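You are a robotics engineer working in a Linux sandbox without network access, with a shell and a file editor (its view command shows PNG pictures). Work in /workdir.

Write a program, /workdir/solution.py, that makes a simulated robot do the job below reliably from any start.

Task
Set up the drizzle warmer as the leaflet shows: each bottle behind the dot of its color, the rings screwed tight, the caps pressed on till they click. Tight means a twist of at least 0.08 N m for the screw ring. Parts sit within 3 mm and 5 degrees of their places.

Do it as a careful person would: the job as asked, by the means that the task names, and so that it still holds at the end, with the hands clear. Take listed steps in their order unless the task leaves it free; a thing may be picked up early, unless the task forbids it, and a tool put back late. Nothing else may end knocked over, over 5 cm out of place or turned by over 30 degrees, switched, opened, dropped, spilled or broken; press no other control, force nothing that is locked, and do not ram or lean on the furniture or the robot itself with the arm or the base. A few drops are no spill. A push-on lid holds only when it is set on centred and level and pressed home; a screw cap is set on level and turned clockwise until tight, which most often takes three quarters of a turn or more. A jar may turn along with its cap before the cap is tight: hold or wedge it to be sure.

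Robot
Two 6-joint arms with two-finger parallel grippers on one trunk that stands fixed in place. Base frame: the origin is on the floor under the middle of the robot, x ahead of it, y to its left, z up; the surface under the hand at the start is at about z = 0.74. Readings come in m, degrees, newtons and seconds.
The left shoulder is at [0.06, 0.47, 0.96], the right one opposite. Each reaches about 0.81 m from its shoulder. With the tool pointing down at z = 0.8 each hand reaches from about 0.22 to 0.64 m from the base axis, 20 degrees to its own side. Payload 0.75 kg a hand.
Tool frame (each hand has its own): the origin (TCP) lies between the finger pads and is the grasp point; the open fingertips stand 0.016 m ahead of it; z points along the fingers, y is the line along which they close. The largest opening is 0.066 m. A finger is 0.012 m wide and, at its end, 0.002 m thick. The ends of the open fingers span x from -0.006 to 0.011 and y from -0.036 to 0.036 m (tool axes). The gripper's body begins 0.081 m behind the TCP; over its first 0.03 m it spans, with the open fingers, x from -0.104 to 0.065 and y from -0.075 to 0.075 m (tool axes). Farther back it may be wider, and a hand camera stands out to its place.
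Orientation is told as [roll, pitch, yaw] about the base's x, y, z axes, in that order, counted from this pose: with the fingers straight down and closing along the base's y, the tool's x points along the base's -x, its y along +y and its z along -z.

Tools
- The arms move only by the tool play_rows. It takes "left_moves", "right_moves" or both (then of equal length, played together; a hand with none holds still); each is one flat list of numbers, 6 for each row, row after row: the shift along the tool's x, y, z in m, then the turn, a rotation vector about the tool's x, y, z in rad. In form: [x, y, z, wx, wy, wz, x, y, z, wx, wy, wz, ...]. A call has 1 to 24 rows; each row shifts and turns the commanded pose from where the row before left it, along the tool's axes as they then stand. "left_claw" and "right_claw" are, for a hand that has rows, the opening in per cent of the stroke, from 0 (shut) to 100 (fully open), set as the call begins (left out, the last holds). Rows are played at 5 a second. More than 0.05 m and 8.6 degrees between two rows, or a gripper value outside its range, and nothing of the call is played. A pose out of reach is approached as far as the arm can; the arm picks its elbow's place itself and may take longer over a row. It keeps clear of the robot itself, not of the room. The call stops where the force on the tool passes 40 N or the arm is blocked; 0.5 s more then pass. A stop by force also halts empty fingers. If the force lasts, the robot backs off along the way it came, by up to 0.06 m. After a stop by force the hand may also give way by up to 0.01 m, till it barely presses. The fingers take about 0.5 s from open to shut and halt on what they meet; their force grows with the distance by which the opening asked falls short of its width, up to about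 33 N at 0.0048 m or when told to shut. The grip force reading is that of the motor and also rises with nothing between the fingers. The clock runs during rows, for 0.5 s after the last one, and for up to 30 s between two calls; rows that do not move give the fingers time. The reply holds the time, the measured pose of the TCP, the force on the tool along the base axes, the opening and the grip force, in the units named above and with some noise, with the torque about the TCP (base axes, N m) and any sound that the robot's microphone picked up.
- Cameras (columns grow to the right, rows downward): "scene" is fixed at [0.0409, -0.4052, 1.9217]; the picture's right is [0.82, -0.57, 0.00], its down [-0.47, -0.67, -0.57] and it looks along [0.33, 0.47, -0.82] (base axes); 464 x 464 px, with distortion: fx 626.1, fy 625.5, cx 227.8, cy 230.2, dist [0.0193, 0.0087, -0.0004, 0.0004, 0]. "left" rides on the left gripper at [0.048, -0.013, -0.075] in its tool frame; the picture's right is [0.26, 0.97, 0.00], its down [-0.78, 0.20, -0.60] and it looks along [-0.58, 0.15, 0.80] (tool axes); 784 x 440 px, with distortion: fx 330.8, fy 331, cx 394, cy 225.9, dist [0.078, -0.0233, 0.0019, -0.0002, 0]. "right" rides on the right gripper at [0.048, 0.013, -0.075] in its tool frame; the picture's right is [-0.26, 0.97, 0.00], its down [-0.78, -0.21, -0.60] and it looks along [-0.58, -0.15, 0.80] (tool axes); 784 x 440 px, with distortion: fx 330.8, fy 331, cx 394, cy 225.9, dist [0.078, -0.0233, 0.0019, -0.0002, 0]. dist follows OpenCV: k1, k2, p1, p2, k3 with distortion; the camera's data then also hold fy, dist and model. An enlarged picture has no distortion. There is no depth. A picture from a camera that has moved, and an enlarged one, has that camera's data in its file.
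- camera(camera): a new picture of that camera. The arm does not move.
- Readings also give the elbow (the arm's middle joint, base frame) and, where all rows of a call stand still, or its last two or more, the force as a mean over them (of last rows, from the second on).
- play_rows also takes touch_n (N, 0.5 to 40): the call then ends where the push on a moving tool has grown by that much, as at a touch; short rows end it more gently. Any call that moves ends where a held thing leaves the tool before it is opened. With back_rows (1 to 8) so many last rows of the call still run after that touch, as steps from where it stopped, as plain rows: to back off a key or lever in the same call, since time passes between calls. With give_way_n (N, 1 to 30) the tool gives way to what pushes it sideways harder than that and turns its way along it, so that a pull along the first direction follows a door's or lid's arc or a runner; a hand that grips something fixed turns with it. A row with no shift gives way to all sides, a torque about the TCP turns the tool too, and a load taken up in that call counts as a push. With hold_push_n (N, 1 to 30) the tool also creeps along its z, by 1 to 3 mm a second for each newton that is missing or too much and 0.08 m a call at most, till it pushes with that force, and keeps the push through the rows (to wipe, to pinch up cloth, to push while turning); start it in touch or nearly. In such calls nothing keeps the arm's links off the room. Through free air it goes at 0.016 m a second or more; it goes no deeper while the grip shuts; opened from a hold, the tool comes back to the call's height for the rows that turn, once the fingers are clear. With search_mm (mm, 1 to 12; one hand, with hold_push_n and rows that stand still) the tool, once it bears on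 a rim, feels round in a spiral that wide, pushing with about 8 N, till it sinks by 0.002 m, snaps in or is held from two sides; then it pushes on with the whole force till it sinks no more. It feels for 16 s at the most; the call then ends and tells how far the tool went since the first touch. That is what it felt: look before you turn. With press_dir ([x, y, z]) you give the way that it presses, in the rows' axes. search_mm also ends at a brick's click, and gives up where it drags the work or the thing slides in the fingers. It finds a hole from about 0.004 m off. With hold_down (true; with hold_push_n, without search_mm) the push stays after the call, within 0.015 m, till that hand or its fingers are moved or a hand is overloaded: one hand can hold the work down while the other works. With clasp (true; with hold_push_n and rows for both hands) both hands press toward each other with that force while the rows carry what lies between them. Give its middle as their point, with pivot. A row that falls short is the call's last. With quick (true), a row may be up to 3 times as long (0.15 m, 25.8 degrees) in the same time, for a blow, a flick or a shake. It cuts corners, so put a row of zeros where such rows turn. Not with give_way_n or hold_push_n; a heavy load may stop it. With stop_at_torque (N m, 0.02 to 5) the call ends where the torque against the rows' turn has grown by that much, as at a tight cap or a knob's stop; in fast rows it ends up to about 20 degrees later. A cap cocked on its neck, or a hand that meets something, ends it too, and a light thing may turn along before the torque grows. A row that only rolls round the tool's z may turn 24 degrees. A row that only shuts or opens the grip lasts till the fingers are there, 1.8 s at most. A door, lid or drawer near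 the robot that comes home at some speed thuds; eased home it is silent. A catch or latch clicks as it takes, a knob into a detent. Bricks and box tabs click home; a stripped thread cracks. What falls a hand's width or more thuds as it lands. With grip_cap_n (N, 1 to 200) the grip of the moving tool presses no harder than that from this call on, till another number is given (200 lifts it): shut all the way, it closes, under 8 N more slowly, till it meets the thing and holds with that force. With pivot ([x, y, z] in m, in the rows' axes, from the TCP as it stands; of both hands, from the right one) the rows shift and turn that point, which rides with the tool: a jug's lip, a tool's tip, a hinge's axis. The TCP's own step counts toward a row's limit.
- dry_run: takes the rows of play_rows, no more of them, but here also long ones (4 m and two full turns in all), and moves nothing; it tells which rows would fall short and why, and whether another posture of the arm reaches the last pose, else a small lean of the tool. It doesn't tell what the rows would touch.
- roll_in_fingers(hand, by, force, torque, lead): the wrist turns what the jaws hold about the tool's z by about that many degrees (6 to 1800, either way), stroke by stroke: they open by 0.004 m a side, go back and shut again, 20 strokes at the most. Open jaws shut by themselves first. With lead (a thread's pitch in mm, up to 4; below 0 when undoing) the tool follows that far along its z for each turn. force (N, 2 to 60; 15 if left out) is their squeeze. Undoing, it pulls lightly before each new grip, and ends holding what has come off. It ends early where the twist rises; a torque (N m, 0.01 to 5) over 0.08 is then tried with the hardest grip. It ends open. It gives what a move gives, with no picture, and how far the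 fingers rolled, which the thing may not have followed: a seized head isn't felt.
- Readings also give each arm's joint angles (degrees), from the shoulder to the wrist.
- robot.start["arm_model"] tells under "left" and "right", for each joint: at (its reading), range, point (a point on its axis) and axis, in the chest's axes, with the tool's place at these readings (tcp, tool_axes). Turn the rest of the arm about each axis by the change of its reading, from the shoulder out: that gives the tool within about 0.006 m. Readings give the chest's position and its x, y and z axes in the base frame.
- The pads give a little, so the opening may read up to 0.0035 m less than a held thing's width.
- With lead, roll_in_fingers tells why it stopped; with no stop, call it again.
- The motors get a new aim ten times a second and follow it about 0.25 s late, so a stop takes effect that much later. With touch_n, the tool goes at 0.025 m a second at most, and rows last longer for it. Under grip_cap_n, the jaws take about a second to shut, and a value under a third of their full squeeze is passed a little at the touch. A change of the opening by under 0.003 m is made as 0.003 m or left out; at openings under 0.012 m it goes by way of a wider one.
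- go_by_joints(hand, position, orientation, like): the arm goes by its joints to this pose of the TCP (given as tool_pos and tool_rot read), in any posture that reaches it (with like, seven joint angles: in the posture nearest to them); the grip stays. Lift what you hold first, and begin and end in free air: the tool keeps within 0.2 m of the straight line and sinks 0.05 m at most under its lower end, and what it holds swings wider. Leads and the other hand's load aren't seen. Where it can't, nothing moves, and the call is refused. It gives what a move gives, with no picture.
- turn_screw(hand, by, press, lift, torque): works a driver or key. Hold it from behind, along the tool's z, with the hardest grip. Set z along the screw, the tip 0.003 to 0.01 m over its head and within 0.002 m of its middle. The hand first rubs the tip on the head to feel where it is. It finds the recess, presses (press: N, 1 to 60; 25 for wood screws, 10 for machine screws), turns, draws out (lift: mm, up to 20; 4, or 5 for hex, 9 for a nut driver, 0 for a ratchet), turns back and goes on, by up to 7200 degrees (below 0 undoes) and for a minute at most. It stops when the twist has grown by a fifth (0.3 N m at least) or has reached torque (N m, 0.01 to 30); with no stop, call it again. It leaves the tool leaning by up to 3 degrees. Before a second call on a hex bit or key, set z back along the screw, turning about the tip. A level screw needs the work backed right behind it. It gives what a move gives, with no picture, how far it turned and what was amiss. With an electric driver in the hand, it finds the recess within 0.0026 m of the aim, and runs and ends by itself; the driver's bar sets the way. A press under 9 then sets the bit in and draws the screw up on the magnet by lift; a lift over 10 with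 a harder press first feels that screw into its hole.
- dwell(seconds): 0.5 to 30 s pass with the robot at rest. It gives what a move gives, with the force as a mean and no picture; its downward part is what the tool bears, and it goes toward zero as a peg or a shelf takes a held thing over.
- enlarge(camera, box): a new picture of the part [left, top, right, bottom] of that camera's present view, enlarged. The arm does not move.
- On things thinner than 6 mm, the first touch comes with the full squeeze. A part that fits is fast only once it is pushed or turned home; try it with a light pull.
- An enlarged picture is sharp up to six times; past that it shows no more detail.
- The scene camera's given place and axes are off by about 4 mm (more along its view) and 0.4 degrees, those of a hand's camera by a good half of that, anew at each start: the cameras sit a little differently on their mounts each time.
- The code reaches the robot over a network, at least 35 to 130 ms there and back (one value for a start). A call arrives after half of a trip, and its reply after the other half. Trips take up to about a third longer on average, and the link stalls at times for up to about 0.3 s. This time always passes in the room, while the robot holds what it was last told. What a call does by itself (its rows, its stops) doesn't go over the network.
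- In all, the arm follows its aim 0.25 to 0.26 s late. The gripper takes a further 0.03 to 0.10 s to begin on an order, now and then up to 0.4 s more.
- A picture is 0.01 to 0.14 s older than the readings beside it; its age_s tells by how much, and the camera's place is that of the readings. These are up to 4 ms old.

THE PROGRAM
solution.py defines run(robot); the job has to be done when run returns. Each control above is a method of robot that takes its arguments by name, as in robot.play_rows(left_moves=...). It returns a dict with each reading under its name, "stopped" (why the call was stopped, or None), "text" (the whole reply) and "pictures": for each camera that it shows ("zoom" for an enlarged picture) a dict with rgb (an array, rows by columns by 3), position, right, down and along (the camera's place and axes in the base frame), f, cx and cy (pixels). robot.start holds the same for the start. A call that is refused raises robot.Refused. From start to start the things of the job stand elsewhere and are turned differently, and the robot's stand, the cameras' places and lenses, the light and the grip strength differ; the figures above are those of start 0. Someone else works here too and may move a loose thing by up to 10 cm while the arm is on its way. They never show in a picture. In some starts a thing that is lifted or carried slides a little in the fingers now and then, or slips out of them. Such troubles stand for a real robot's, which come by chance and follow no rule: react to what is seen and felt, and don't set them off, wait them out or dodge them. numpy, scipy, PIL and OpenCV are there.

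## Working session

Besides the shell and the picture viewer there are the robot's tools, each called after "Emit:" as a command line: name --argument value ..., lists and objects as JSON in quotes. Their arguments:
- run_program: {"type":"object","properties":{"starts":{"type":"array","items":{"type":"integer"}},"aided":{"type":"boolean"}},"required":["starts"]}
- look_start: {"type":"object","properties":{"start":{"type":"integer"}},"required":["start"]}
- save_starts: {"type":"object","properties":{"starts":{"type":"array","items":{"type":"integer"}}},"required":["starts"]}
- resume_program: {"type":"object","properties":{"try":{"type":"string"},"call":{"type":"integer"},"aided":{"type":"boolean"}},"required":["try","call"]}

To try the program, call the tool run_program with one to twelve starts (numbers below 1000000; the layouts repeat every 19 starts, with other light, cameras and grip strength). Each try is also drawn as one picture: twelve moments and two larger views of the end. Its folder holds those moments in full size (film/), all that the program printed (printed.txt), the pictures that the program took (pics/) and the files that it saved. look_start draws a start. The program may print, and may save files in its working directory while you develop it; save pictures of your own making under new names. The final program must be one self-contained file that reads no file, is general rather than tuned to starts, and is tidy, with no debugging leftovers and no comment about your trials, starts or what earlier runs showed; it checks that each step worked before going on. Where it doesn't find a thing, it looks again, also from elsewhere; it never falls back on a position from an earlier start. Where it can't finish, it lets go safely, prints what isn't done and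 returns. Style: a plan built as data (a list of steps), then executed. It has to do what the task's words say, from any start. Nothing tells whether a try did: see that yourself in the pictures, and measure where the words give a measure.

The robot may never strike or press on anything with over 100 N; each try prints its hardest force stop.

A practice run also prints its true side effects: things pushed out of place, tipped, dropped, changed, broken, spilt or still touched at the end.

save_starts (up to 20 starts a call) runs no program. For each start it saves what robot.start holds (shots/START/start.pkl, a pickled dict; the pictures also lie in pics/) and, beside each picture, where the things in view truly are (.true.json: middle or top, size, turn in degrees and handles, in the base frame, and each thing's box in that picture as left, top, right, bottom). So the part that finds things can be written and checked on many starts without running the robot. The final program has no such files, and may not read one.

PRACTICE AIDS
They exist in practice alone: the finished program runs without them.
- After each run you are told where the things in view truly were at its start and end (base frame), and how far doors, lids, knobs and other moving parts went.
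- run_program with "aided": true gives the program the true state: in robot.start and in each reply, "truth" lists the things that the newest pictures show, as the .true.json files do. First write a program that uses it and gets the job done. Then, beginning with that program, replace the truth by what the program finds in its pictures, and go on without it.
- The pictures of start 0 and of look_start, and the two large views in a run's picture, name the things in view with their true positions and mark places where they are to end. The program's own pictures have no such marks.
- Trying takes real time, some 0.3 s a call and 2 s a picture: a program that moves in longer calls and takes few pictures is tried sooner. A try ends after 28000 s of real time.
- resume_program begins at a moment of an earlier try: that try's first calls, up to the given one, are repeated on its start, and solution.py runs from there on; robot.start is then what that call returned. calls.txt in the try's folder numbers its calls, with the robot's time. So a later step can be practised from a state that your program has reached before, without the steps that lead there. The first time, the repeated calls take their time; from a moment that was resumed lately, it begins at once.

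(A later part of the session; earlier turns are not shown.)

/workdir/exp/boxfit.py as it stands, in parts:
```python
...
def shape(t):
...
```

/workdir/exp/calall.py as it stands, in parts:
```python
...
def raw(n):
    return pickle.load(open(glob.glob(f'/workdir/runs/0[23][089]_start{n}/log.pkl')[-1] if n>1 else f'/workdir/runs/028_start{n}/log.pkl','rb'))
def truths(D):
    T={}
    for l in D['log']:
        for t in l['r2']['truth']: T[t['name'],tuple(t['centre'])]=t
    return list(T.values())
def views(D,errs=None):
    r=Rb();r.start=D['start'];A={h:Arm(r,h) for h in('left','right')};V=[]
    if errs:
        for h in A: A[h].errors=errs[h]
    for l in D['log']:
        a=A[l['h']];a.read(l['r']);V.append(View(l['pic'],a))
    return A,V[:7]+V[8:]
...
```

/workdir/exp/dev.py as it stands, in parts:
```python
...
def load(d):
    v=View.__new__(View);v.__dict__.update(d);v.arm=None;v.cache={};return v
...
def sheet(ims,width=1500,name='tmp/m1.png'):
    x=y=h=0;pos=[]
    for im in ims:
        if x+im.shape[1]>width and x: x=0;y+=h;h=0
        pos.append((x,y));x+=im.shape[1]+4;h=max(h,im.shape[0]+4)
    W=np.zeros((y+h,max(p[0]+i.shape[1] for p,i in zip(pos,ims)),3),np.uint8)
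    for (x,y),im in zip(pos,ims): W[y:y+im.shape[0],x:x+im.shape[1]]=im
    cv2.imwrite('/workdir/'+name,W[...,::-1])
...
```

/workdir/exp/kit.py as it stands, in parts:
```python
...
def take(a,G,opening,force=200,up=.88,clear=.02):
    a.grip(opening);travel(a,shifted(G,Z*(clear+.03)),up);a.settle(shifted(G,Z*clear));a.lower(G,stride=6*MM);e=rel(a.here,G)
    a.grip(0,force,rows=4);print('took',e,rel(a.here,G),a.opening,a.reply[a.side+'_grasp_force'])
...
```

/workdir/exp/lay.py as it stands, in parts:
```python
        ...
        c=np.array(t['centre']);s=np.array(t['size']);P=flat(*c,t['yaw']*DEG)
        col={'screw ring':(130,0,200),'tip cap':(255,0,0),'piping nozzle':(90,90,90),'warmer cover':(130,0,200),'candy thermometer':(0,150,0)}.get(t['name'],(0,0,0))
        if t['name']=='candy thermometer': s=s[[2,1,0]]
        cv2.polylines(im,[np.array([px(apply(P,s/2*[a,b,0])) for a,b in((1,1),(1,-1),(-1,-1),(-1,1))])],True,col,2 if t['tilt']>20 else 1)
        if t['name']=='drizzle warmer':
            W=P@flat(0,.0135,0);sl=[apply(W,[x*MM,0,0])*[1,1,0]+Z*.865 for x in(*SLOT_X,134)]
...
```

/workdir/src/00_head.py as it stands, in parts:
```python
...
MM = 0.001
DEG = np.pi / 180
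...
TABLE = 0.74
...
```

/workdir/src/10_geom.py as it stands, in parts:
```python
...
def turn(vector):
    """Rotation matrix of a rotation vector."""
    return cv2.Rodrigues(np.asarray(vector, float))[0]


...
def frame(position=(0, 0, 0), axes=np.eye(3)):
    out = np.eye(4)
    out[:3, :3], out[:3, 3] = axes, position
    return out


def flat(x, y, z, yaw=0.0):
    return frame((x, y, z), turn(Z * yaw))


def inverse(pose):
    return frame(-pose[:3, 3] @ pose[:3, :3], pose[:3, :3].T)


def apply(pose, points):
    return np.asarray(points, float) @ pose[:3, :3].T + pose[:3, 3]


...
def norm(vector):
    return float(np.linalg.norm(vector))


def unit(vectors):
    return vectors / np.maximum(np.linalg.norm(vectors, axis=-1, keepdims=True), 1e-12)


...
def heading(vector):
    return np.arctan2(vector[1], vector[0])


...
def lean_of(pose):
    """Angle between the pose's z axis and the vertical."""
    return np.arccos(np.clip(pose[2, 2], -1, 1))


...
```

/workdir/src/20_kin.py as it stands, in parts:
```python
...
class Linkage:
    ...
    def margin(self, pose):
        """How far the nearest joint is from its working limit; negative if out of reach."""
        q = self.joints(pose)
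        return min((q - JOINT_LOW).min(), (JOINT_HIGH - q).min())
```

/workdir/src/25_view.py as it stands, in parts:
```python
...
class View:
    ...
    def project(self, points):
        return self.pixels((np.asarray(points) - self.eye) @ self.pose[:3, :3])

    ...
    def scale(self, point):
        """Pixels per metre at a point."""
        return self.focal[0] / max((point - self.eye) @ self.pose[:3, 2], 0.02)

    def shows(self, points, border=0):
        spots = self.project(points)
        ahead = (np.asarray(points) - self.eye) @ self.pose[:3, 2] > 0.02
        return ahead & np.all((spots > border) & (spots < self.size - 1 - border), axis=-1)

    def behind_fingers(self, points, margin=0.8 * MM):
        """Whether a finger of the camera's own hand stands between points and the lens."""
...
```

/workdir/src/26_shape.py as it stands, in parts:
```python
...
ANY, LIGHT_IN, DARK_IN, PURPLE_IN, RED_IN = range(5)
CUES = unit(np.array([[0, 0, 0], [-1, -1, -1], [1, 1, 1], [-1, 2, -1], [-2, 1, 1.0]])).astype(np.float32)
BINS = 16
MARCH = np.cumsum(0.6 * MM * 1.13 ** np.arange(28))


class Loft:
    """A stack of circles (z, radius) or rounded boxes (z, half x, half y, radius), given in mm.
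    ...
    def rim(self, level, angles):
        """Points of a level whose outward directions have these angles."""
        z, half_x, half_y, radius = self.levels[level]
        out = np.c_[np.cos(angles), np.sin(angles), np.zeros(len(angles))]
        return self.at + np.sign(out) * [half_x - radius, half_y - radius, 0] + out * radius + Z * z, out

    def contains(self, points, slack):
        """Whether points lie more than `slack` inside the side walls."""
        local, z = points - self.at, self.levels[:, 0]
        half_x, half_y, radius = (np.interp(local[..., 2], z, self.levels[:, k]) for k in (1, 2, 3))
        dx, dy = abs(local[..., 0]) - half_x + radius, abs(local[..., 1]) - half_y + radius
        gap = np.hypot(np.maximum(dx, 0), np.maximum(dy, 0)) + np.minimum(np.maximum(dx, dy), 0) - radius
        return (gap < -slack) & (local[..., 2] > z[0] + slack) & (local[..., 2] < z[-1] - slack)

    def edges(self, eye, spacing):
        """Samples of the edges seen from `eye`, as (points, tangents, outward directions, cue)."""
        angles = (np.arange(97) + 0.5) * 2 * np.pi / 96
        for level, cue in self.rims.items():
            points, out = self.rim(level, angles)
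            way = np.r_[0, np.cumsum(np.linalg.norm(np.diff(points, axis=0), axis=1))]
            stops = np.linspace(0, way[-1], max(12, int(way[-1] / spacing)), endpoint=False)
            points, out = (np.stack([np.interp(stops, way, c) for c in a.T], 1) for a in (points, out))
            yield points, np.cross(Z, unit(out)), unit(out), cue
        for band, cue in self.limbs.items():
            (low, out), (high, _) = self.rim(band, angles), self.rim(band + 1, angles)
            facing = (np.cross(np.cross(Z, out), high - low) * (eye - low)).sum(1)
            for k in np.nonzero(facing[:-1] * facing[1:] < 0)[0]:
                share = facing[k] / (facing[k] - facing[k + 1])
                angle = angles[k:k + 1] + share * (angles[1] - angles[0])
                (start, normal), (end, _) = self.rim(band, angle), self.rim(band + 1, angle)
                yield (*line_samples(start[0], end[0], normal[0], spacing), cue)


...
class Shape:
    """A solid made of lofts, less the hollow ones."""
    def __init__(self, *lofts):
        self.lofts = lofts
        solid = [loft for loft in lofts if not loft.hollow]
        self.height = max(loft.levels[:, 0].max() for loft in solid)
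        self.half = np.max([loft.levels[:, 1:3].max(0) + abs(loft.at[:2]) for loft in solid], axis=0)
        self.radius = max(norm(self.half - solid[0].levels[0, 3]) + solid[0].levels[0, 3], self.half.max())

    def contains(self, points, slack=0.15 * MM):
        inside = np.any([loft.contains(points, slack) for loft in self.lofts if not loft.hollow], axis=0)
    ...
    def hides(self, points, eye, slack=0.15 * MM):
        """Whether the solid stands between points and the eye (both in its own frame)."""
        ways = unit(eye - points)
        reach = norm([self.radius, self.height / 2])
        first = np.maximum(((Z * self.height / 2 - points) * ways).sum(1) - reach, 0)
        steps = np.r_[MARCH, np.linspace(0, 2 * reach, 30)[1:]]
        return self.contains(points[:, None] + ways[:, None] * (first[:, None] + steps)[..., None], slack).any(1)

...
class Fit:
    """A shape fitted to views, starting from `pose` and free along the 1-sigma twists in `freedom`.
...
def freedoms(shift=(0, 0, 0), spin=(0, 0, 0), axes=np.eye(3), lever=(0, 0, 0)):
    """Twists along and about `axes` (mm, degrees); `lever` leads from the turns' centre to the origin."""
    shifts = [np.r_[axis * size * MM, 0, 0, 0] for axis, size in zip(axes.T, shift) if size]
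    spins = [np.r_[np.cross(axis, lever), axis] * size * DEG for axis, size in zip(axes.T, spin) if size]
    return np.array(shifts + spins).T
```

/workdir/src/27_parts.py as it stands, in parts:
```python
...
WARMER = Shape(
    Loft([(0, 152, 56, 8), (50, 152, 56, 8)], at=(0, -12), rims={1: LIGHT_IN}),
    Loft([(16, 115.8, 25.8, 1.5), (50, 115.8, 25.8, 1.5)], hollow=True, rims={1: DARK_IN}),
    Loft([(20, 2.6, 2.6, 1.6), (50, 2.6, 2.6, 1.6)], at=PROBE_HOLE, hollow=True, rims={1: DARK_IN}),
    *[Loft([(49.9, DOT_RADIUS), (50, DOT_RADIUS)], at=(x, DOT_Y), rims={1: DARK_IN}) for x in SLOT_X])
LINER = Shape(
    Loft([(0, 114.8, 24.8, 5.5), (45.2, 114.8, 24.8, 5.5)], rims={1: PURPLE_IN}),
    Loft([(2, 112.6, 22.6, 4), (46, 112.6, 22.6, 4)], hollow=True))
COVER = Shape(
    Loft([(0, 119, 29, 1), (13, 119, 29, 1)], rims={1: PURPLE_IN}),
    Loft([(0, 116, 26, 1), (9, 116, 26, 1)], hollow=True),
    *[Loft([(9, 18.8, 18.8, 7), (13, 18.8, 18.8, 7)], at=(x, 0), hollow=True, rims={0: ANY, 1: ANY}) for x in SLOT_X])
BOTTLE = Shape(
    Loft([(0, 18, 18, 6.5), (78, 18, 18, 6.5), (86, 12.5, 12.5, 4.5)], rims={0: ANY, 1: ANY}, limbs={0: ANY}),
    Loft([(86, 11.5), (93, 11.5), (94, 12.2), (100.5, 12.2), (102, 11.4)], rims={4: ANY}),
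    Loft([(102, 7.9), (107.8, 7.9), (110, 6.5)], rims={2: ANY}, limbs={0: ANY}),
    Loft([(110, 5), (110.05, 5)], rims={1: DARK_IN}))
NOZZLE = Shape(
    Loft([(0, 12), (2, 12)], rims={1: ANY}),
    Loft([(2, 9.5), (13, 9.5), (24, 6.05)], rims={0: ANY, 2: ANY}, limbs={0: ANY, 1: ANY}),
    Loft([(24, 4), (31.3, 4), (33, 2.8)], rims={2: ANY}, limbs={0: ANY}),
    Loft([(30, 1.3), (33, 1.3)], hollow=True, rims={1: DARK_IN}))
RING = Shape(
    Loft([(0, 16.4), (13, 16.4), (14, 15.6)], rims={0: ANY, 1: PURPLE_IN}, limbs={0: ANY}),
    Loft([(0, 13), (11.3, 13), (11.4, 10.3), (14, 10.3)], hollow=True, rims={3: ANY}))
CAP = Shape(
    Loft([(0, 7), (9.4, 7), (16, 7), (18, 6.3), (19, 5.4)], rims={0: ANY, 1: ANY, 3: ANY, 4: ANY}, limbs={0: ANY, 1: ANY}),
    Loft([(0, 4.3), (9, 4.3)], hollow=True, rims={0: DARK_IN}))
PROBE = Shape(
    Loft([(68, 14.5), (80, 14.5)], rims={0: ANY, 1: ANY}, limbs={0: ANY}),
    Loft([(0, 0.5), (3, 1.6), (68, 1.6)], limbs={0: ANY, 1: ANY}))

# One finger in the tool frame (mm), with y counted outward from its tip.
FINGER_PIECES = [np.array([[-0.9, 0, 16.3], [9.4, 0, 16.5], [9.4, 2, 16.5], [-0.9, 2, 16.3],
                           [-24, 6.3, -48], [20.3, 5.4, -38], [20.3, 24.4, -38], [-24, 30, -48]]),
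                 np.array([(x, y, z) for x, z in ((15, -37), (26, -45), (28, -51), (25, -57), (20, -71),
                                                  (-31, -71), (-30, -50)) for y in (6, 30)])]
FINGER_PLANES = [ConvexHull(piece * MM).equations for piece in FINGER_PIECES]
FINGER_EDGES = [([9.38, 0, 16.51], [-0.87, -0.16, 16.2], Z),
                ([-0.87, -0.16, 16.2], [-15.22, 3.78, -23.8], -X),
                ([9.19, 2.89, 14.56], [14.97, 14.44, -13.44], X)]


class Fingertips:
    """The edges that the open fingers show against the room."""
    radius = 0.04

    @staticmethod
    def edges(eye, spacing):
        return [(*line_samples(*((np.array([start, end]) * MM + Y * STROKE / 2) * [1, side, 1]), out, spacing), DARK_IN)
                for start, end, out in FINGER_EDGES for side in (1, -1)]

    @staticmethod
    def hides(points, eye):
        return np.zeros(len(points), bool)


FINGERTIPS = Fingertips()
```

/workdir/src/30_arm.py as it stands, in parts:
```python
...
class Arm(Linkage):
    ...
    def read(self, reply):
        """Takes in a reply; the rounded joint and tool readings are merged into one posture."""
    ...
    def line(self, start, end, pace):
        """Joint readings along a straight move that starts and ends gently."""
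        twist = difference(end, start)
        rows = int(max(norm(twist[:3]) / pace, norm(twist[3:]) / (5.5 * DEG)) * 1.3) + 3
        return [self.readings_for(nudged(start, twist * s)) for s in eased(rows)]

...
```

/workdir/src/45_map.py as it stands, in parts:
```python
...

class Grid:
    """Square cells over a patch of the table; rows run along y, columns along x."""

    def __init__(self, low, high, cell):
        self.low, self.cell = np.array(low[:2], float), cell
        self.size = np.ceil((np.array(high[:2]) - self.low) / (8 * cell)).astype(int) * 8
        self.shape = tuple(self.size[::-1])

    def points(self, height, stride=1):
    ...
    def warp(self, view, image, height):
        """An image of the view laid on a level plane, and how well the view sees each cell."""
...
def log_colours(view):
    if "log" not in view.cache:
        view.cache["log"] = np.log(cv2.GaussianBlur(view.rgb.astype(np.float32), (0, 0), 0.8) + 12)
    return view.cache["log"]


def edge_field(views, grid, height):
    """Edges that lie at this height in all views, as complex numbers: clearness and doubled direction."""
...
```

View /workdir/tmp/m1.png

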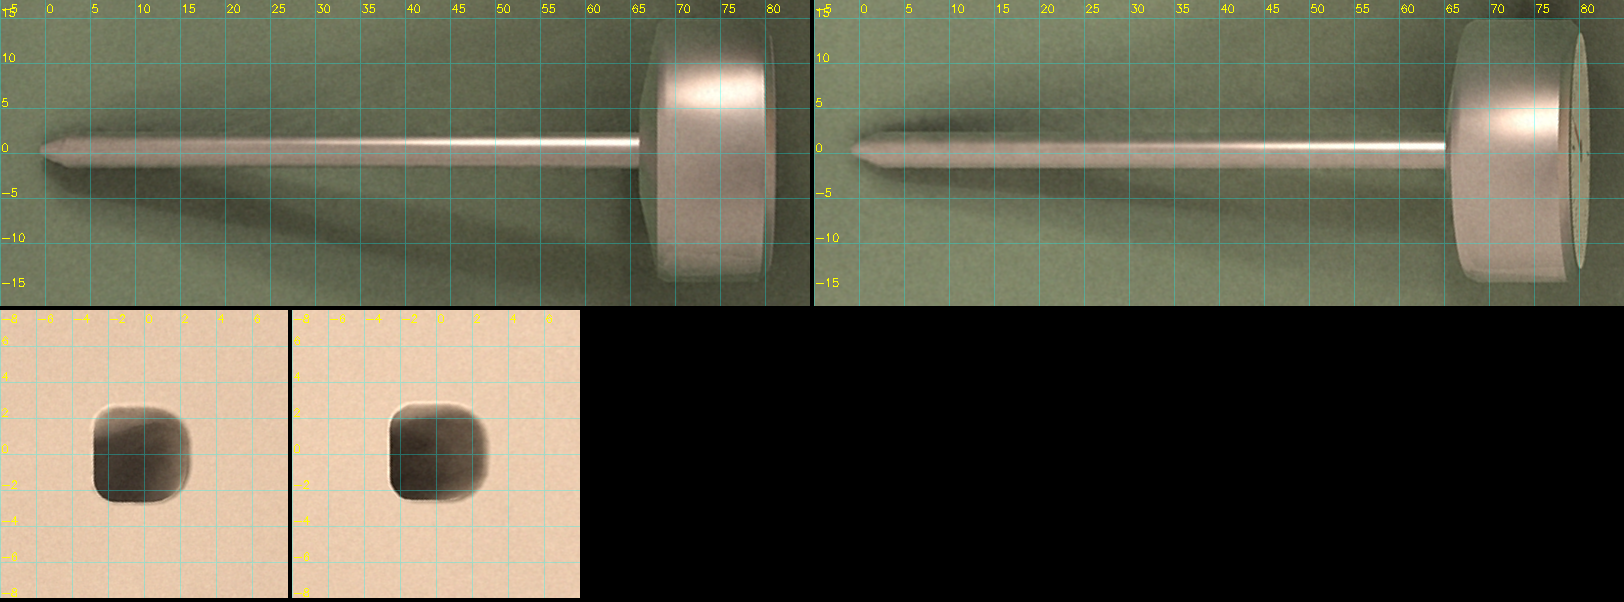

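```bash
cd /workdir && python - <<'E'
s=open('src/27_parts.py').read()
a=s.index('PROBE = Shape(');b=s.index('# One finger')
s=s[:a]+'''PROBE = Shape(
    Loft([(66, 4), (68.3, 14.4), (79.3, 14.4), (80.5, 13)], rims={1: ANY, 2: ANY, 3: ANY}, limbs={1: ANY}),
    Loft([(0, 0.5), (3, 2), (66, 2)], limbs={0: ANY, 1: ANY}))


class Kind:
    """A sort of part.

    period: the turn about its axis after which it looks the same (0 if round);
    rests: the ways it can lie on the table, as (lean of its axis, height of its origin);
    grip: how far above its foot the fingertips go; width: its width there; tint: its colour cue.
    """

    def __init__(self, name, shape, count, period, rests, grip=0, width=0, tint=None):
        self.name, self.shape, self.count, self.period, self.tint = name, shape, count, period * DEG, tint
        self.grip, self.width = grip * MM, width * MM
        self.rests = [frame((-np.sin(lean * DEG) * shape.height / 2, 0, lift * MM), turn(Y * lean * DEG))
                      for lean, lift in rests]


UPRIGHT = (0, 0)
KINDS = {kind.name: kind for kind in (
    Kind("warmer", WARMER, 1, 360, [UPRIGHT]),
    Kind("cover", COVER, 1, 180, [UPRIGHT], grip=3, width=58, tint=PURPLE_IN),
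    Kind("liner", LINER, 1, 180, [UPRIGHT], grip=37, width=50),
    Kind("bottle", BOTTLE, 4, 90, [UPRIGHT, (90, 18)], grip=90, width=24.4),
    Kind("ring", RING, 4, 0, [UPRIGHT, (90, 16.4), (180, 14)], grip=4, width=32.8, tint=PURPLE_IN),
    Kind("cap", CAP, 4, 0, [UPRIGHT, (90, 7), (180, 19)], grip=5, width=14, tint=RED_IN),
    Kind("thermometer", PROBE, 1, 0, [(79.3, 1.4)], grip=71, width=28.8),
    Kind("nozzle", NOZZLE, 4, 0, [UPRIGHT, (105, 12.1)], grip=5, width=19))}

'''+s[b:]
open('src/27_parts.py','w').write(s)
E
cat >> src/45_map.py <<'E'


def tints(view):
    """Every pixel's colour without its brightness."""
    colours = log_colours(view)
    return colours - colours.mean(2, keepdims=True)


def table_tint(views):
    """The commonest tint on the table's plane in these views."""
    grid = Grid((0.3, -0.25), (0.6, 0.6), 4 * MM)
    seen = np.vstack([image[weight > 0.1] for image, weight in (grid.warp(v, tints(v), TABLE) for v in views)])[::7]
    trials = seen[::len(seen) // 60]
    tint = max(trials, key=lambda t: (np.linalg.norm(seen - t, axis=1) < 0.04).sum())
    return np.median(seen[np.linalg.norm(seen - tint, axis=1) < 0.06], axis=0)


def bare_pixels(view):
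    """1 where a picture shows smooth, table-coloured surface."""
    if "bare" not in view.cache:
        blur = max(1.0, view.focal[0] / 400)
        smooth = cv2.GaussianBlur(log_colours(view), (0, 0), blur)
        odd = np.linalg.norm(smooth - smooth.mean(2, keepdims=True) - view.arm.table_tint, axis=2)
        rough = abs(smooth - cv2.GaussianBlur(smooth, (0, 0), 2 * blur)).max(2)
        bare = (odd < 0.55 * norm(view.arm.table_tint) + 0.02) & (cv2.blur(rough, (5, 5)) < 0.03)
        view.cache["bare"] = bare.astype(np.float32)
    return view.cache["bare"]


def blend(views, grid, layer, height):
    """The weighted mean of some layer of the views on a level plane, and the sum of the weights."""
    total, weights = 0, np.float32(1e-6)
    for view in views:
        image, weight = grid.warp(view, layer(view), height)
        total, weights = total + np.atleast_3d(image) * weight[..., None], weights + weight
    return np.squeeze(total / weights[..., None]), weights
E
cat > tmp/a.py <<'E'
__name__='x';exec(open('/workdir/exp/calall.py').read())
ims=[]
for n in(0,3,8,12,13,15):
    D=raw(n);C=pickle.load(open(f'tmp/cal_{n}.pkl','rb'));A,V=views(D,C['errs'])
    for a in A.values(): a.table_tint=table_tint([v for v in V if v.arm is a]);print(n,a.table_tint,norm(a.table_tint))
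    g=Grid((.16,-.36),(.8,.8),1.25*MM)
    b,w=blend(V,g,bare_pixels,.738);im=np.dstack([b*255,b*255,np.where(b>.15,255,0)]).astype(np.uint8);im[w<.1]=(100,0,0);ims.append(cv2.resize(im[::-1],None,fx=.6,fy=.6,interpolation=cv2.INTER_AREA))
    if n in(0,12):
        for v in(V[17],):
            im=v.rgb.copy();im[bare_pixels(v)<.5,0]=255;ims.insert(0,cv2.resize(im,None,fx=1.18,fy=1.18))
sheet(ims,1900)
E
python tmp/a.py
```

```text
0 [ 0.05  0.08 -0.13] 0.1608881801366806
0 [-0.01  0.09 -0.09] 0.1269446760416031
3 [-0.03  0.10 -0.07] 0.12345417588949203
3 [-0.05  0.10 -0.05] 0.11758027225732803
8 [-0.04  0.10 -0.06] 0.12228644639253616
8 [-0.09  0.11 -0.02] 0.14623196423053741
12 [-0.11  0.11  0.00] 0.15173204243183136
12 [-0.06  0.09 -0.03] 0.10939981043338776
13 [-0.03  0.09 -0.06] 0.10787200927734375
13 [-0.06  0.09 -0.03] 0.1080770418047905
15 [ 0.00  0.09 -0.08] 0.12072508782148361
15 [-0.01  0.09 -0.08] 0.12448093295097351
```

View /workdir/tmp/m1.png

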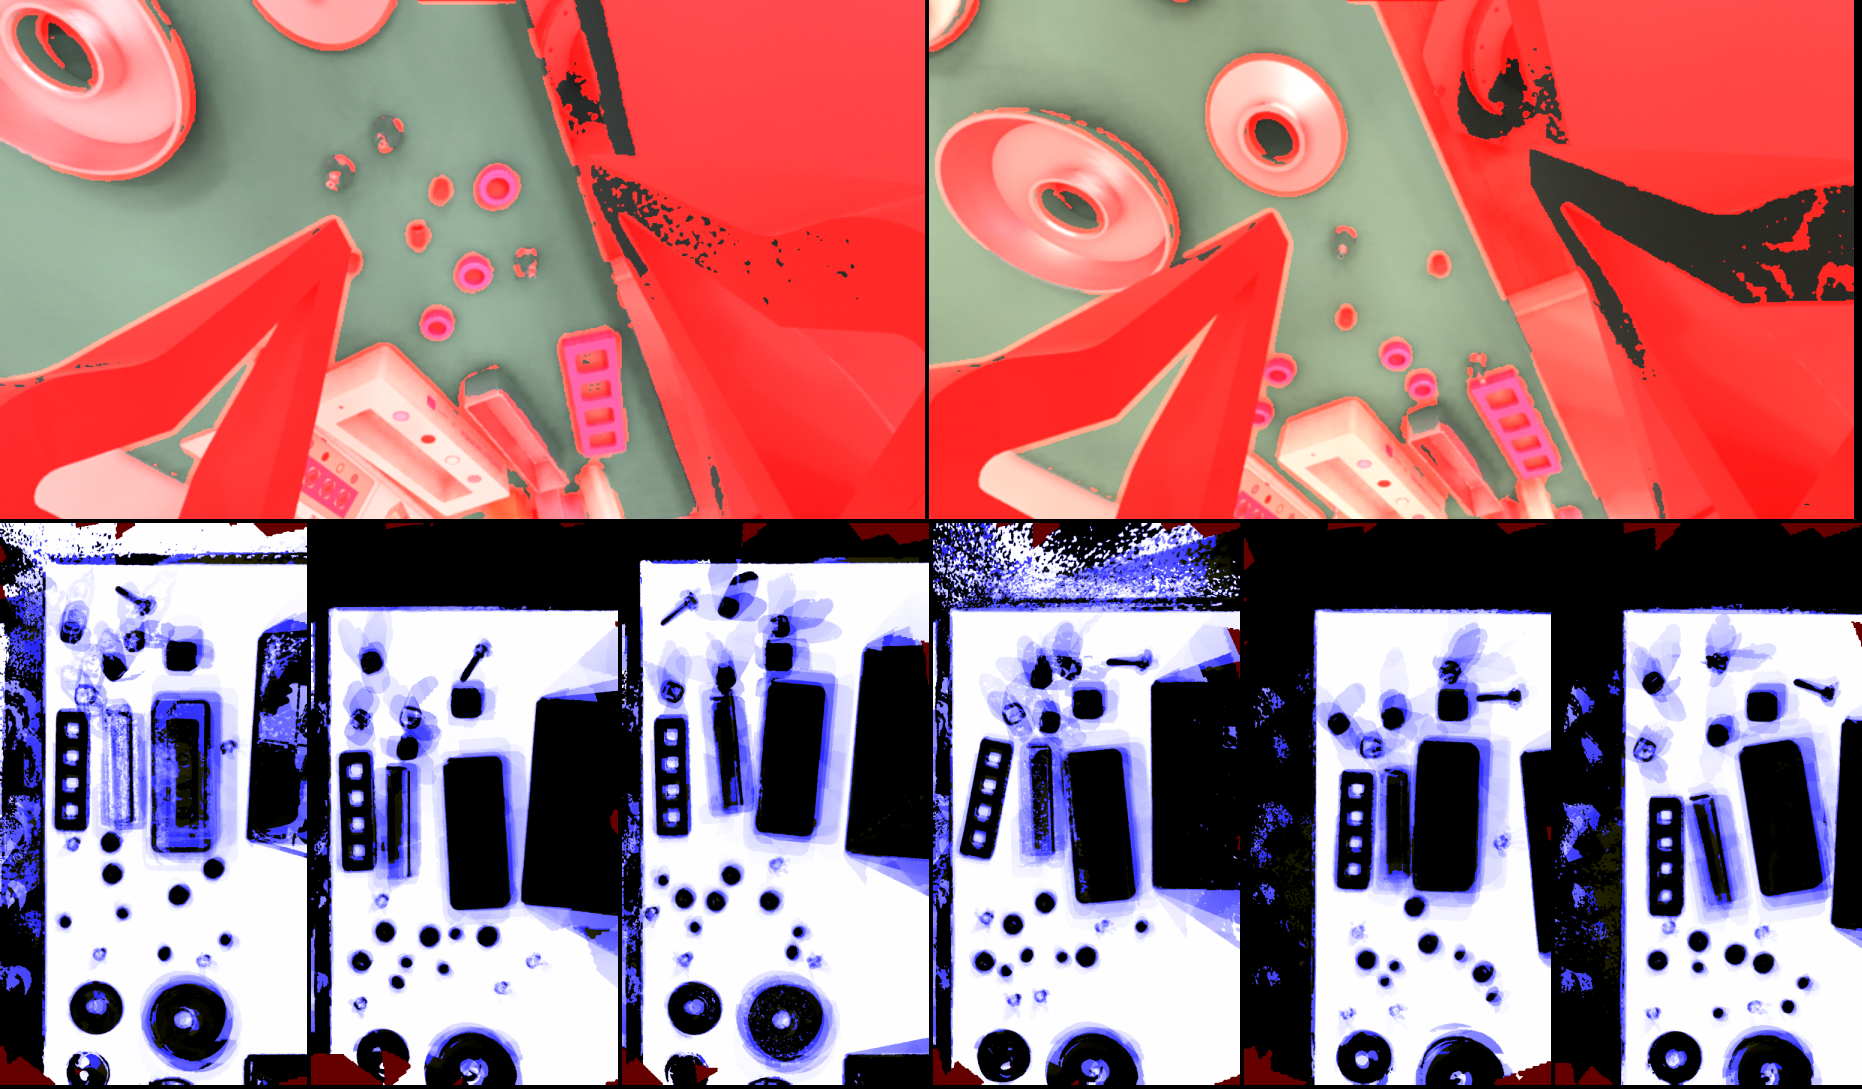

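```bash
cd /workdir && python - <<'E'
s=open('src/45_map.py').read()
s=s.replace('''        odd = np.linalg.norm(smooth - smooth.mean(2, keepdims=True) - view.arm.table_tint, axis=2)
''','''        odd = np.linalg.norm((smooth - view.arm.table_tint) @ TINT_AXES.T / [0.055, 0.09], axis=2)
''').replace('''(odd < 0.55 * norm(view.arm.table_tint) + 0.02) & (cv2.blur(rough, (5, 5)) < 0.03)''','''(odd < 1) & (cv2.blur(rough, (5, 5)) < 0.025)''')
s=s.replace('''class Grid:''','''TINT_AXES = unit(np.array([[-1, 2, -1], [1, 0, -1.0]]))


class Grid:''')
open('src/45_map.py','w').write(s)
E
cat > src/46_find.py <<'E'


# ---------------------------------------------------------------------------------------------
# Finding things
# ---------------------------------------------------------------------------------------------

class Thing:
    def __init__(self, kind, pose):
        self.kind, self.pose = kind, pose
        self.colour, self.placed = None, False

    @property
    def middle(self):
        return apply(self.pose, Z * self.kind.shape.height / 2)

    @property
    def solid(self):
        return self.kind.shape, self.pose

    def covers(self, points, margin=0.0):
        """Whether points lie over the thing's bounding box, grown by a margin."""
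        shape, offset = self.kind.shape, (np.asarray(points) - self.middle) * [1, 1, 0]
        if lean_of(self.pose) % np.pi < 20 * DEG and not self.kind.period:
            return np.linalg.norm(offset, axis=-1) < shape.radius + margin
        return np.all(abs(offset @ self.pose[:3, :3]) < np.r_[shape.half, shape.height / 2] + margin, axis=-1)


def best_views(views, point, count):
    """The views that show a point largest and most steeply."""
    def worth(view):
        shown = view.shows(point, 10) and not view.behind_fingers(point[None])[0]
        return shown * min(view.scale(point), 3000) * unit(view.eye - point)[2] ** 2
    return [view for view in sorted(views, key=worth, reverse=True)[:count] if worth(view) > 0]


def on_table(pose, shape, shift, spin):
    """Freedoms of a thing that rests on the table."""
    return freedoms((shift, shift, 0.3), (0, 0, spin), lever=-pose[:3, 2] * shape.height / 2)


class Search:
    """Looks for things on a patch of the table by matching their outlines as seen from above."""

    def __init__(self, views, grid, region):
        self.views, self.grid, self.fields = views, grid, {}
        self.bare, self.seen = blend(views, grid, bare_pixels, TABLE)
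        busy = cv2.dilate(((self.bare < 0.9) & (self.seen > 0.2)).astype(np.uint8), np.ones((13, 13)))
        self.open = (busy > 0) & region

    def field(self, level, blur):
        if level not in self.fields:
            self.fields[level] = edge_field(self.views, self.grid, TABLE + level * 3 * MM)
        field = self.fields[level]
        return blur * (cv2.GaussianBlur(field.real, (0, 0), 0.7 * blur) + 1j * cv2.GaussianBlur(field.imag, (0, 0), 0.7 * blur))

    def guesses(self, kind, rest, count):
        """The poses at which the outline of a kind, resting this way, matches best."""
        shape, grid = kind.shape, self.grid
        eye = apply(inverse(rest), [1e-4, 1e-4, 5])
        edges = shape.edges(eye, 1.5 * MM)
        points, tangents = (np.vstack([edge[k] for edge in edges]) for k in (0, 1))
        shown = np.nonzero(~shape.hides(points, eye) & (abs(tangents @ rest[2, :3]) < 0.8))[0]
        shown = shown[np.linspace(0, len(shown) - 1, min(len(shown), 70)).astype(int)]
        points, angles = apply(rest, points[shown]), heading((tangents[shown] @ rest[:3, :3].T).T)
        levels, level = np.unique(np.rint(points[:, 2] / (3 * MM)).astype(int), return_inverse=True)
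        stride = 3 if shape.radius > 0.1 else 2 if shape.height > 0.05 else 1
        period = kind.period if abs(rest[2, 2]) > 0.9 else 2 * np.pi
        reach = np.linalg.norm(points[:, :2], axis=1).max()
        pad = int(reach / grid.cell) + 2
        fields = np.array([np.pad(self.field(k, stride), pad) for k in levels], np.complex64)
        rows, columns = np.nonzero(self.open[::stride, ::stride])
        centres = (rows * stride + pad) * fields.shape[2] + columns * stride + pad
        yaws = np.linspace(0, period, int(period * reach / (1.5 * (stride + 0.5) * grid.cell)) + 1, endpoint=False)
        scores = np.zeros((len(yaws), len(centres)), np.float32)
        for score, yaw in zip(scores, yaws):
            steps = np.rint(points @ turn(Z * yaw).T / grid.cell).astype(int)
            for k, (dx, dy, _), angle in zip(level, steps, angles + yaw):
                score -= (fields[k].take(centres + dy * fields.shape[2] + dx) * np.complex64(np.exp(-2j * angle))).real
        best, found = scores.max(0, initial=0) / len(points), []
        while len(found) < count and best.max(initial=0) > 0.02:
            k = best.argmax()
            place = grid.place(rows[k] * stride, columns[k] * stride)
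            found.append((best[k], flat(*place, yaws[scores[:, k].argmax()]) @ rest))
            best[np.hypot(rows - rows[k], columns - columns[k]) * stride * grid.cell < 0.7 * shape.half.min()] = 0
        return found

    def tint_share(self, kind, pose):
        """How much of a thing's surface has the colour of its kind."""
        if kind.tint is None:
            return 1.0
        points = apply(pose, kind.shape.surface)
        points = points[points[:, 2] > points[:, 2].max() - 3 * MM]
        shares = []
        for view in best_views(self.views, points.mean(0), 4):
            u, v = np.clip(view.project(points), 0, view.size - 1).astype(int).T
            tint = log_colours(view)[v, u] - view.arm.table_tint
            tint -= tint.mean(1, keepdims=True)
            shares.append(np.mean((unit(tint) @ TINTS[kind.tint] > 0.93) & (np.linalg.norm(tint, axis=1) > 0.25)))
        return np.median(shares) if shares else 0.0

    def find(self, kind, known, count, rests=None):
        """Up to `count` things of a kind that are not among the known ones, the likeliest first."""
        cells = self.grid.points(TABLE)
        for thing in known:
            self.open[self.open] = ~thing.covers(cells[self.open], 4 * MM)
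        fits = []
        for rest in rests or kind.rests:
            for score, pose in self.guesses(kind, rest, count + 3):
                thing = Thing(kind, pose)
                if self.tint_share(kind, pose) > 0.25:
                    spin = 0 if abs(rest[2, 2]) > 0.9 and not kind.period else 0.12 / max(kind.shape.radius, kind.shape.height / 2)
                    near = [other.solid for other in known if other.covers(thing.middle, kind.shape.radius + 0.04)]
                    fit = Fit(kind.shape, pose, best_views(self.views, thing.middle, 5),
                              on_table(pose, kind.shape, 1.5, spin), near, coarse=kind.shape.radius > 0.1)
                    fits.append((fit.support, score, Thing(kind, fit.pose)))
        found = []
        for support, score, thing in sorted(fits, key=lambda f: -f[0]):
            if not any(other.covers(thing.middle, 3 * MM) for other in found):
                found.append(thing);thing.dbg=(support,score)
        return found[:count+1]
E
python - <<'E'
s=open('/workdir/src/26_shape.py').read()
s=s.replace('''        self.radius = max(norm(self.half - solid[0].levels[0, 3]) + solid[0].levels[0, 3], self.half.max())
''','''        self.radius = max(norm(self.half - solid[0].levels[0, 3]) + solid[0].levels[0, 3], self.half.max())
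        self.surface = np.vstack([loft.surface(2.5 * MM) for loft in solid])
''')
s=s.replace('''    def contains(self, points, slack):
        """Whether points lie more''','''    def surface(self, spacing):
        """Points all over the side walls."""
        z = self.levels[:, 0]
        heights = np.unique(np.r_[z, np.arange(z[0], z[-1], 2 * spacing)])
        rims = np.array([self.evenly(level, spacing, self.levels[:, 1:3].max(0).sum() * 4)[0] for level in range(len(z))])
        return np.array([[np.interp(heights, z, column) for column in line.T] for line in rims.transpose(1, 0, 2)]
                        ).transpose(0, 2, 1).reshape(-1, 3)

    def evenly(self, level, spacing, length=None):
        """Evenly spaced points round a level, and their outward directions."""
        points, out = self.rim(level, AROUND)
        way = np.r_[0, np.cumsum(np.linalg.norm(np.diff(points, axis=0), axis=1))]
        stops = np.linspace(0, way[-1], max(12, int((length or way[-1]) / spacing)), endpoint=False)
        points, out = (np.stack([np.interp(stops, way, c) for c in a.T], 1) for a in (points, out))
        return points, unit(out)

    def contains(self, points, slack):
        """Whether points lie more''')
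a=s.index("        angles = (np.arange(97)");b=s.index("        for band, cue in self.limbs")
s=s[:a]+'''        for level, cue in self.rims.items():
            points, out = self.evenly(level, spacing)
            yield points, np.cross(Z, out), out, cue
'''+s[b:]
s=s.replace("self.rim(band, angles), self.rim(band + 1, angles)","self.rim(band, AROUND), self.rim(band + 1, AROUND)").replace("angle = angles[k:k + 1] + share * (angles[1] - angles[0])","angle = AROUND[k:k + 1] + share * (AROUND[1] - AROUND[0])")
s=s.replace("BINS = 16\n","BINS = 16\nAROUND = (np.arange(97) + 0.5) * 2 * np.pi / 96\n")
open('/workdir/src/26_shape.py','w').write(s)
E
cat > tmp/a.py <<'E'
__name__='x';exec(open('/workdir/exp/calall.py').read())
for n in(0,3,8,12,13,15):
    D=raw(n);C=pickle.load(open(f'tmp/cal_{n}.pkl','rb'));A,V=views(D,C['errs'])
    for a in A.values(): a.table_tint=table_tint([v for v in V if v.arm is a])
    for t in truths(D):
        if t['name'] in('screw ring','tip cap'):
            p=np.array(t['centre'])+([.013,0,.006] if 'ring' in t['name'] else [0,0,.005])
            out=[]
            for v in best_views(V,p,3):
                u,w=v.project(p).round().astype(int);c=log_colours(v)[w,u]-v.arm.table_tint;c-=c.mean();out.append(np.r_[unit(c),norm(c)])
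            if t['centre'][0]<.36: print(n,t['name'],np.median(out,0))
E
python tmp/a.py | sort -k2 | cut -c1-60
```

```text
12 screw ring [ 0.13 -0.76  0.63  0.38]
3 screw ring [ 0.13 -0.76  0.63  0.38]
8 screw ring [ 0.13 -0.76  0.63  0.40]
3 screw ring [ 0.13 -0.76  0.63  0.43]
0 tip cap [ 0.81 -0.45 -0.36  0.82]
8 tip cap [ 0.81 -0.46 -0.35  0.77]
8 tip cap [ 0.81 -0.46 -0.36  0.78]
12 tip cap [ 0.82 -0.44 -0.37  0.82]
12 tip cap [ 0.82 -0.45 -0.37  0.86]
```

```bash
cd /workdir && python - <<'E'
s=open('src/27_parts.py').read()
s=s.replace("tint=PURPLE_IN","tint=PURPLE").replace("tint=RED_IN","tint=RED").replace("UPRIGHT = (0, 0)\n","UPRIGHT = (0, 0)\nPURPLE, RED = unit(np.array([[1, -6, 5], [9, -5, -4.0]]))\n").replace("tint: its colour cue.","tint: how its colour\n    differs from the table's.")
open('src/27_parts.py','w').write(s)
s=open('src/46_find.py').read()
s=s.replace("TINTS[kind.tint]","kind.tint").replace("> 0.25)))","> 0.18)))")
open('src/46_find.py','w').write(s)
E
cat > exp/t_find.py <<'E'
__name__='x';exec(open('/workdir/exp/calall.py').read())
NAMES={'warmer':'drizzle warmer','cover':'warmer cover','liner':'warmer liner','bottle':'bottle','ring':'screw ring','cap':'tip cap','thermometer':'candy thermometer','nozzle':'piping nozzle'}
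def err(t,T):
    c=[u for u in T if NAMES[t.kind.name] in u['name']]
    if not c: return '?'
    m=apply(t.pose,[0,-.0135,.025]) if t.kind.name=='warmer' else t.middle
    u=min(c,key=lambda u:norm(u['centre']-m));d=norm((u['centre']-m)[:2])/MM
    return ('%.0f'%d if d<8 else 'X')+('!' if d<8 and abs(u['tilt']-lean_of(t.pose)/DEG)>20 else '')
for n in map(int,sys.argv[1:]):
    D=raw(n);C=pickle.load(open(f'tmp/cal_{n}.pkl','rb'));A,V=views(D,C['errs']);T=truths(D);t0=time.time()
    for a in A.values(): a.table_tint=table_tint([v for v in V if v.arm is a])
    g=Grid((.18,-.28),(.76,.74),1.25*MM);S=Search(V,g,np.ones(g.shape,bool));known=[];out=[]
    for k in KINDS.values():
        F=S.find(k,known,k.count,k.rests[:2 if k.name=='cap' else 1]);known+=F[:k.count]
        out.append(k.name[:3]+' '+' '.join(('|' if i==k.count else '')+'%s:%d/%d'%(err(t,T),t.dbg[0]*100,t.dbg[1]*100) for i,t in enumerate(F)))
    print(n,*out,'t%.0f'%(time.time()-t0),flush=True)
E
export OMP_NUM_THREADS=1 OPENBLAS_NUM_THREADS=1; (python exp/t_find.py 0 2 4 6 > tmp/c0.txt & python exp/t_find.py 1 3 5 7 > tmp/c1.txt; wait); cat tmp/c0.txt tmp/c1.txt
```

```text
0 war 1:77/67 |X:44/44 cov 1:67/76 lin 2:41/77 |X:1/66 bot 2:59/31 2:54/39 0:54/30 1:54/34 |X:34/13 rin 1:68/38 1:68/36 X:66/36 1:65/37 cap 1:72/31 1:69/31 X:67/27 X:53/16 |X:36/10 the 0:52/34 |X:39/34 noz 2:72/11 2:70/10 X:28/10 X:28/11 |X:27/10 t13
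2 war 6:75/83 cov 6:72/81 lin 6:44/105 bot 6:51/42 8:47/38 7:46/41 6:46/35 |X:35/15 rin 6:72/38 7:71/37 X:70/37 X:58/33 cap 6:64/29 7:57/28 X:55/26 X:54/22 the X:34/42 |X:33/44 noz 6:68/12 7:67/12 X:65/10 X:51/10 |X:28/10 t13
4 war 5:75/72 |X:41/44 cov 3:71/79 lin 3:34/92 bot 5:63/37 4:59/39 3:58/40 5:55/31 |X:38/15 rin 4:79/45 3:74/44 2:74/40 X:73/41 cap X:74/33 4:74/29 X:73/37 6:53/22 the 6:70/44 |X:34/36 noz 2:71/11 4:70/10 6:63/9 X:32/8 |X:30/9 t13
6 war 4:94/78 |X:49/48 cov 4:76/78 lin 4:47/92 bot 4:72/43 4:71/43 5:63/35 5:55/34 |X:28/16 rin X:80/42 4:80/41 X:77/39 5:71/39 cap X:78/34 4:73/31 4:73/31 X:47/11 the 3:78/46 |X:36/38 noz 5:80/10 4:77/10 4:76/10 5:71/9 |X:23/10 t13
1 war 2:44/62 |X:32/40 cov 2:75/75 lin 1:36/79 bot 1:54/37 5:50/36 1:44/34 2:43/23 |X:32/15 rin X:60/34 3:53/33 X:50/29 3:43/32 cap 3:64/29 3:63/28 X:61/30 X:53/24 |X:51/13 the X:43/34 |X:37/36 noz 4:67/10 2:60/7 X:35/8 X:35/10 |X:26/8 t13
3 war 4:65/77 |X:31/48 cov 3:64/84 lin 3:42/98 bot 4:54/43 4:53/43 4:48/35 3:44/38 |X:29/15 rin 2:69/40 X:65/37 3:64/38 3:64/39 cap 2:73/32 X:67/34 2:61/32 X:52/29 |X:49/13 the X:36/43 |X:33/38 noz 3:61/9 3:57/10 X:54/10 6:41/12 |X:26/9 t13
5 war 4:80/81 cov 3:81/82 lin 3:45/90 bot 2:61/40 2:59/39 1:56/37 3:43/32 |X:28/15 rin X:80/41 5:70/38 5:62/38 X:61/39 cap 5:74/31 X:72/31 6:67/32 X:50/14 the 1:71/37 |X:41/37 noz 5:69/10 5:68/10 6:66/11 X:41/10 |X:28/11 t13
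7 war 4:72/74 cov 3:79/81 lin 3:57/91 bot 4:71/42 3:57/39 4:53/31 4:52/37 |X:35/14 rin 4:70/40 3:65/40 2:63/37 X:61/34 cap 3:60/28 X:53/29 3!:53/16 2:50/23 the X:49/39 |X:39/37 noz 4:70/10 3:69/11 5:57/11 6:50/12 |X:25/10 t13
```

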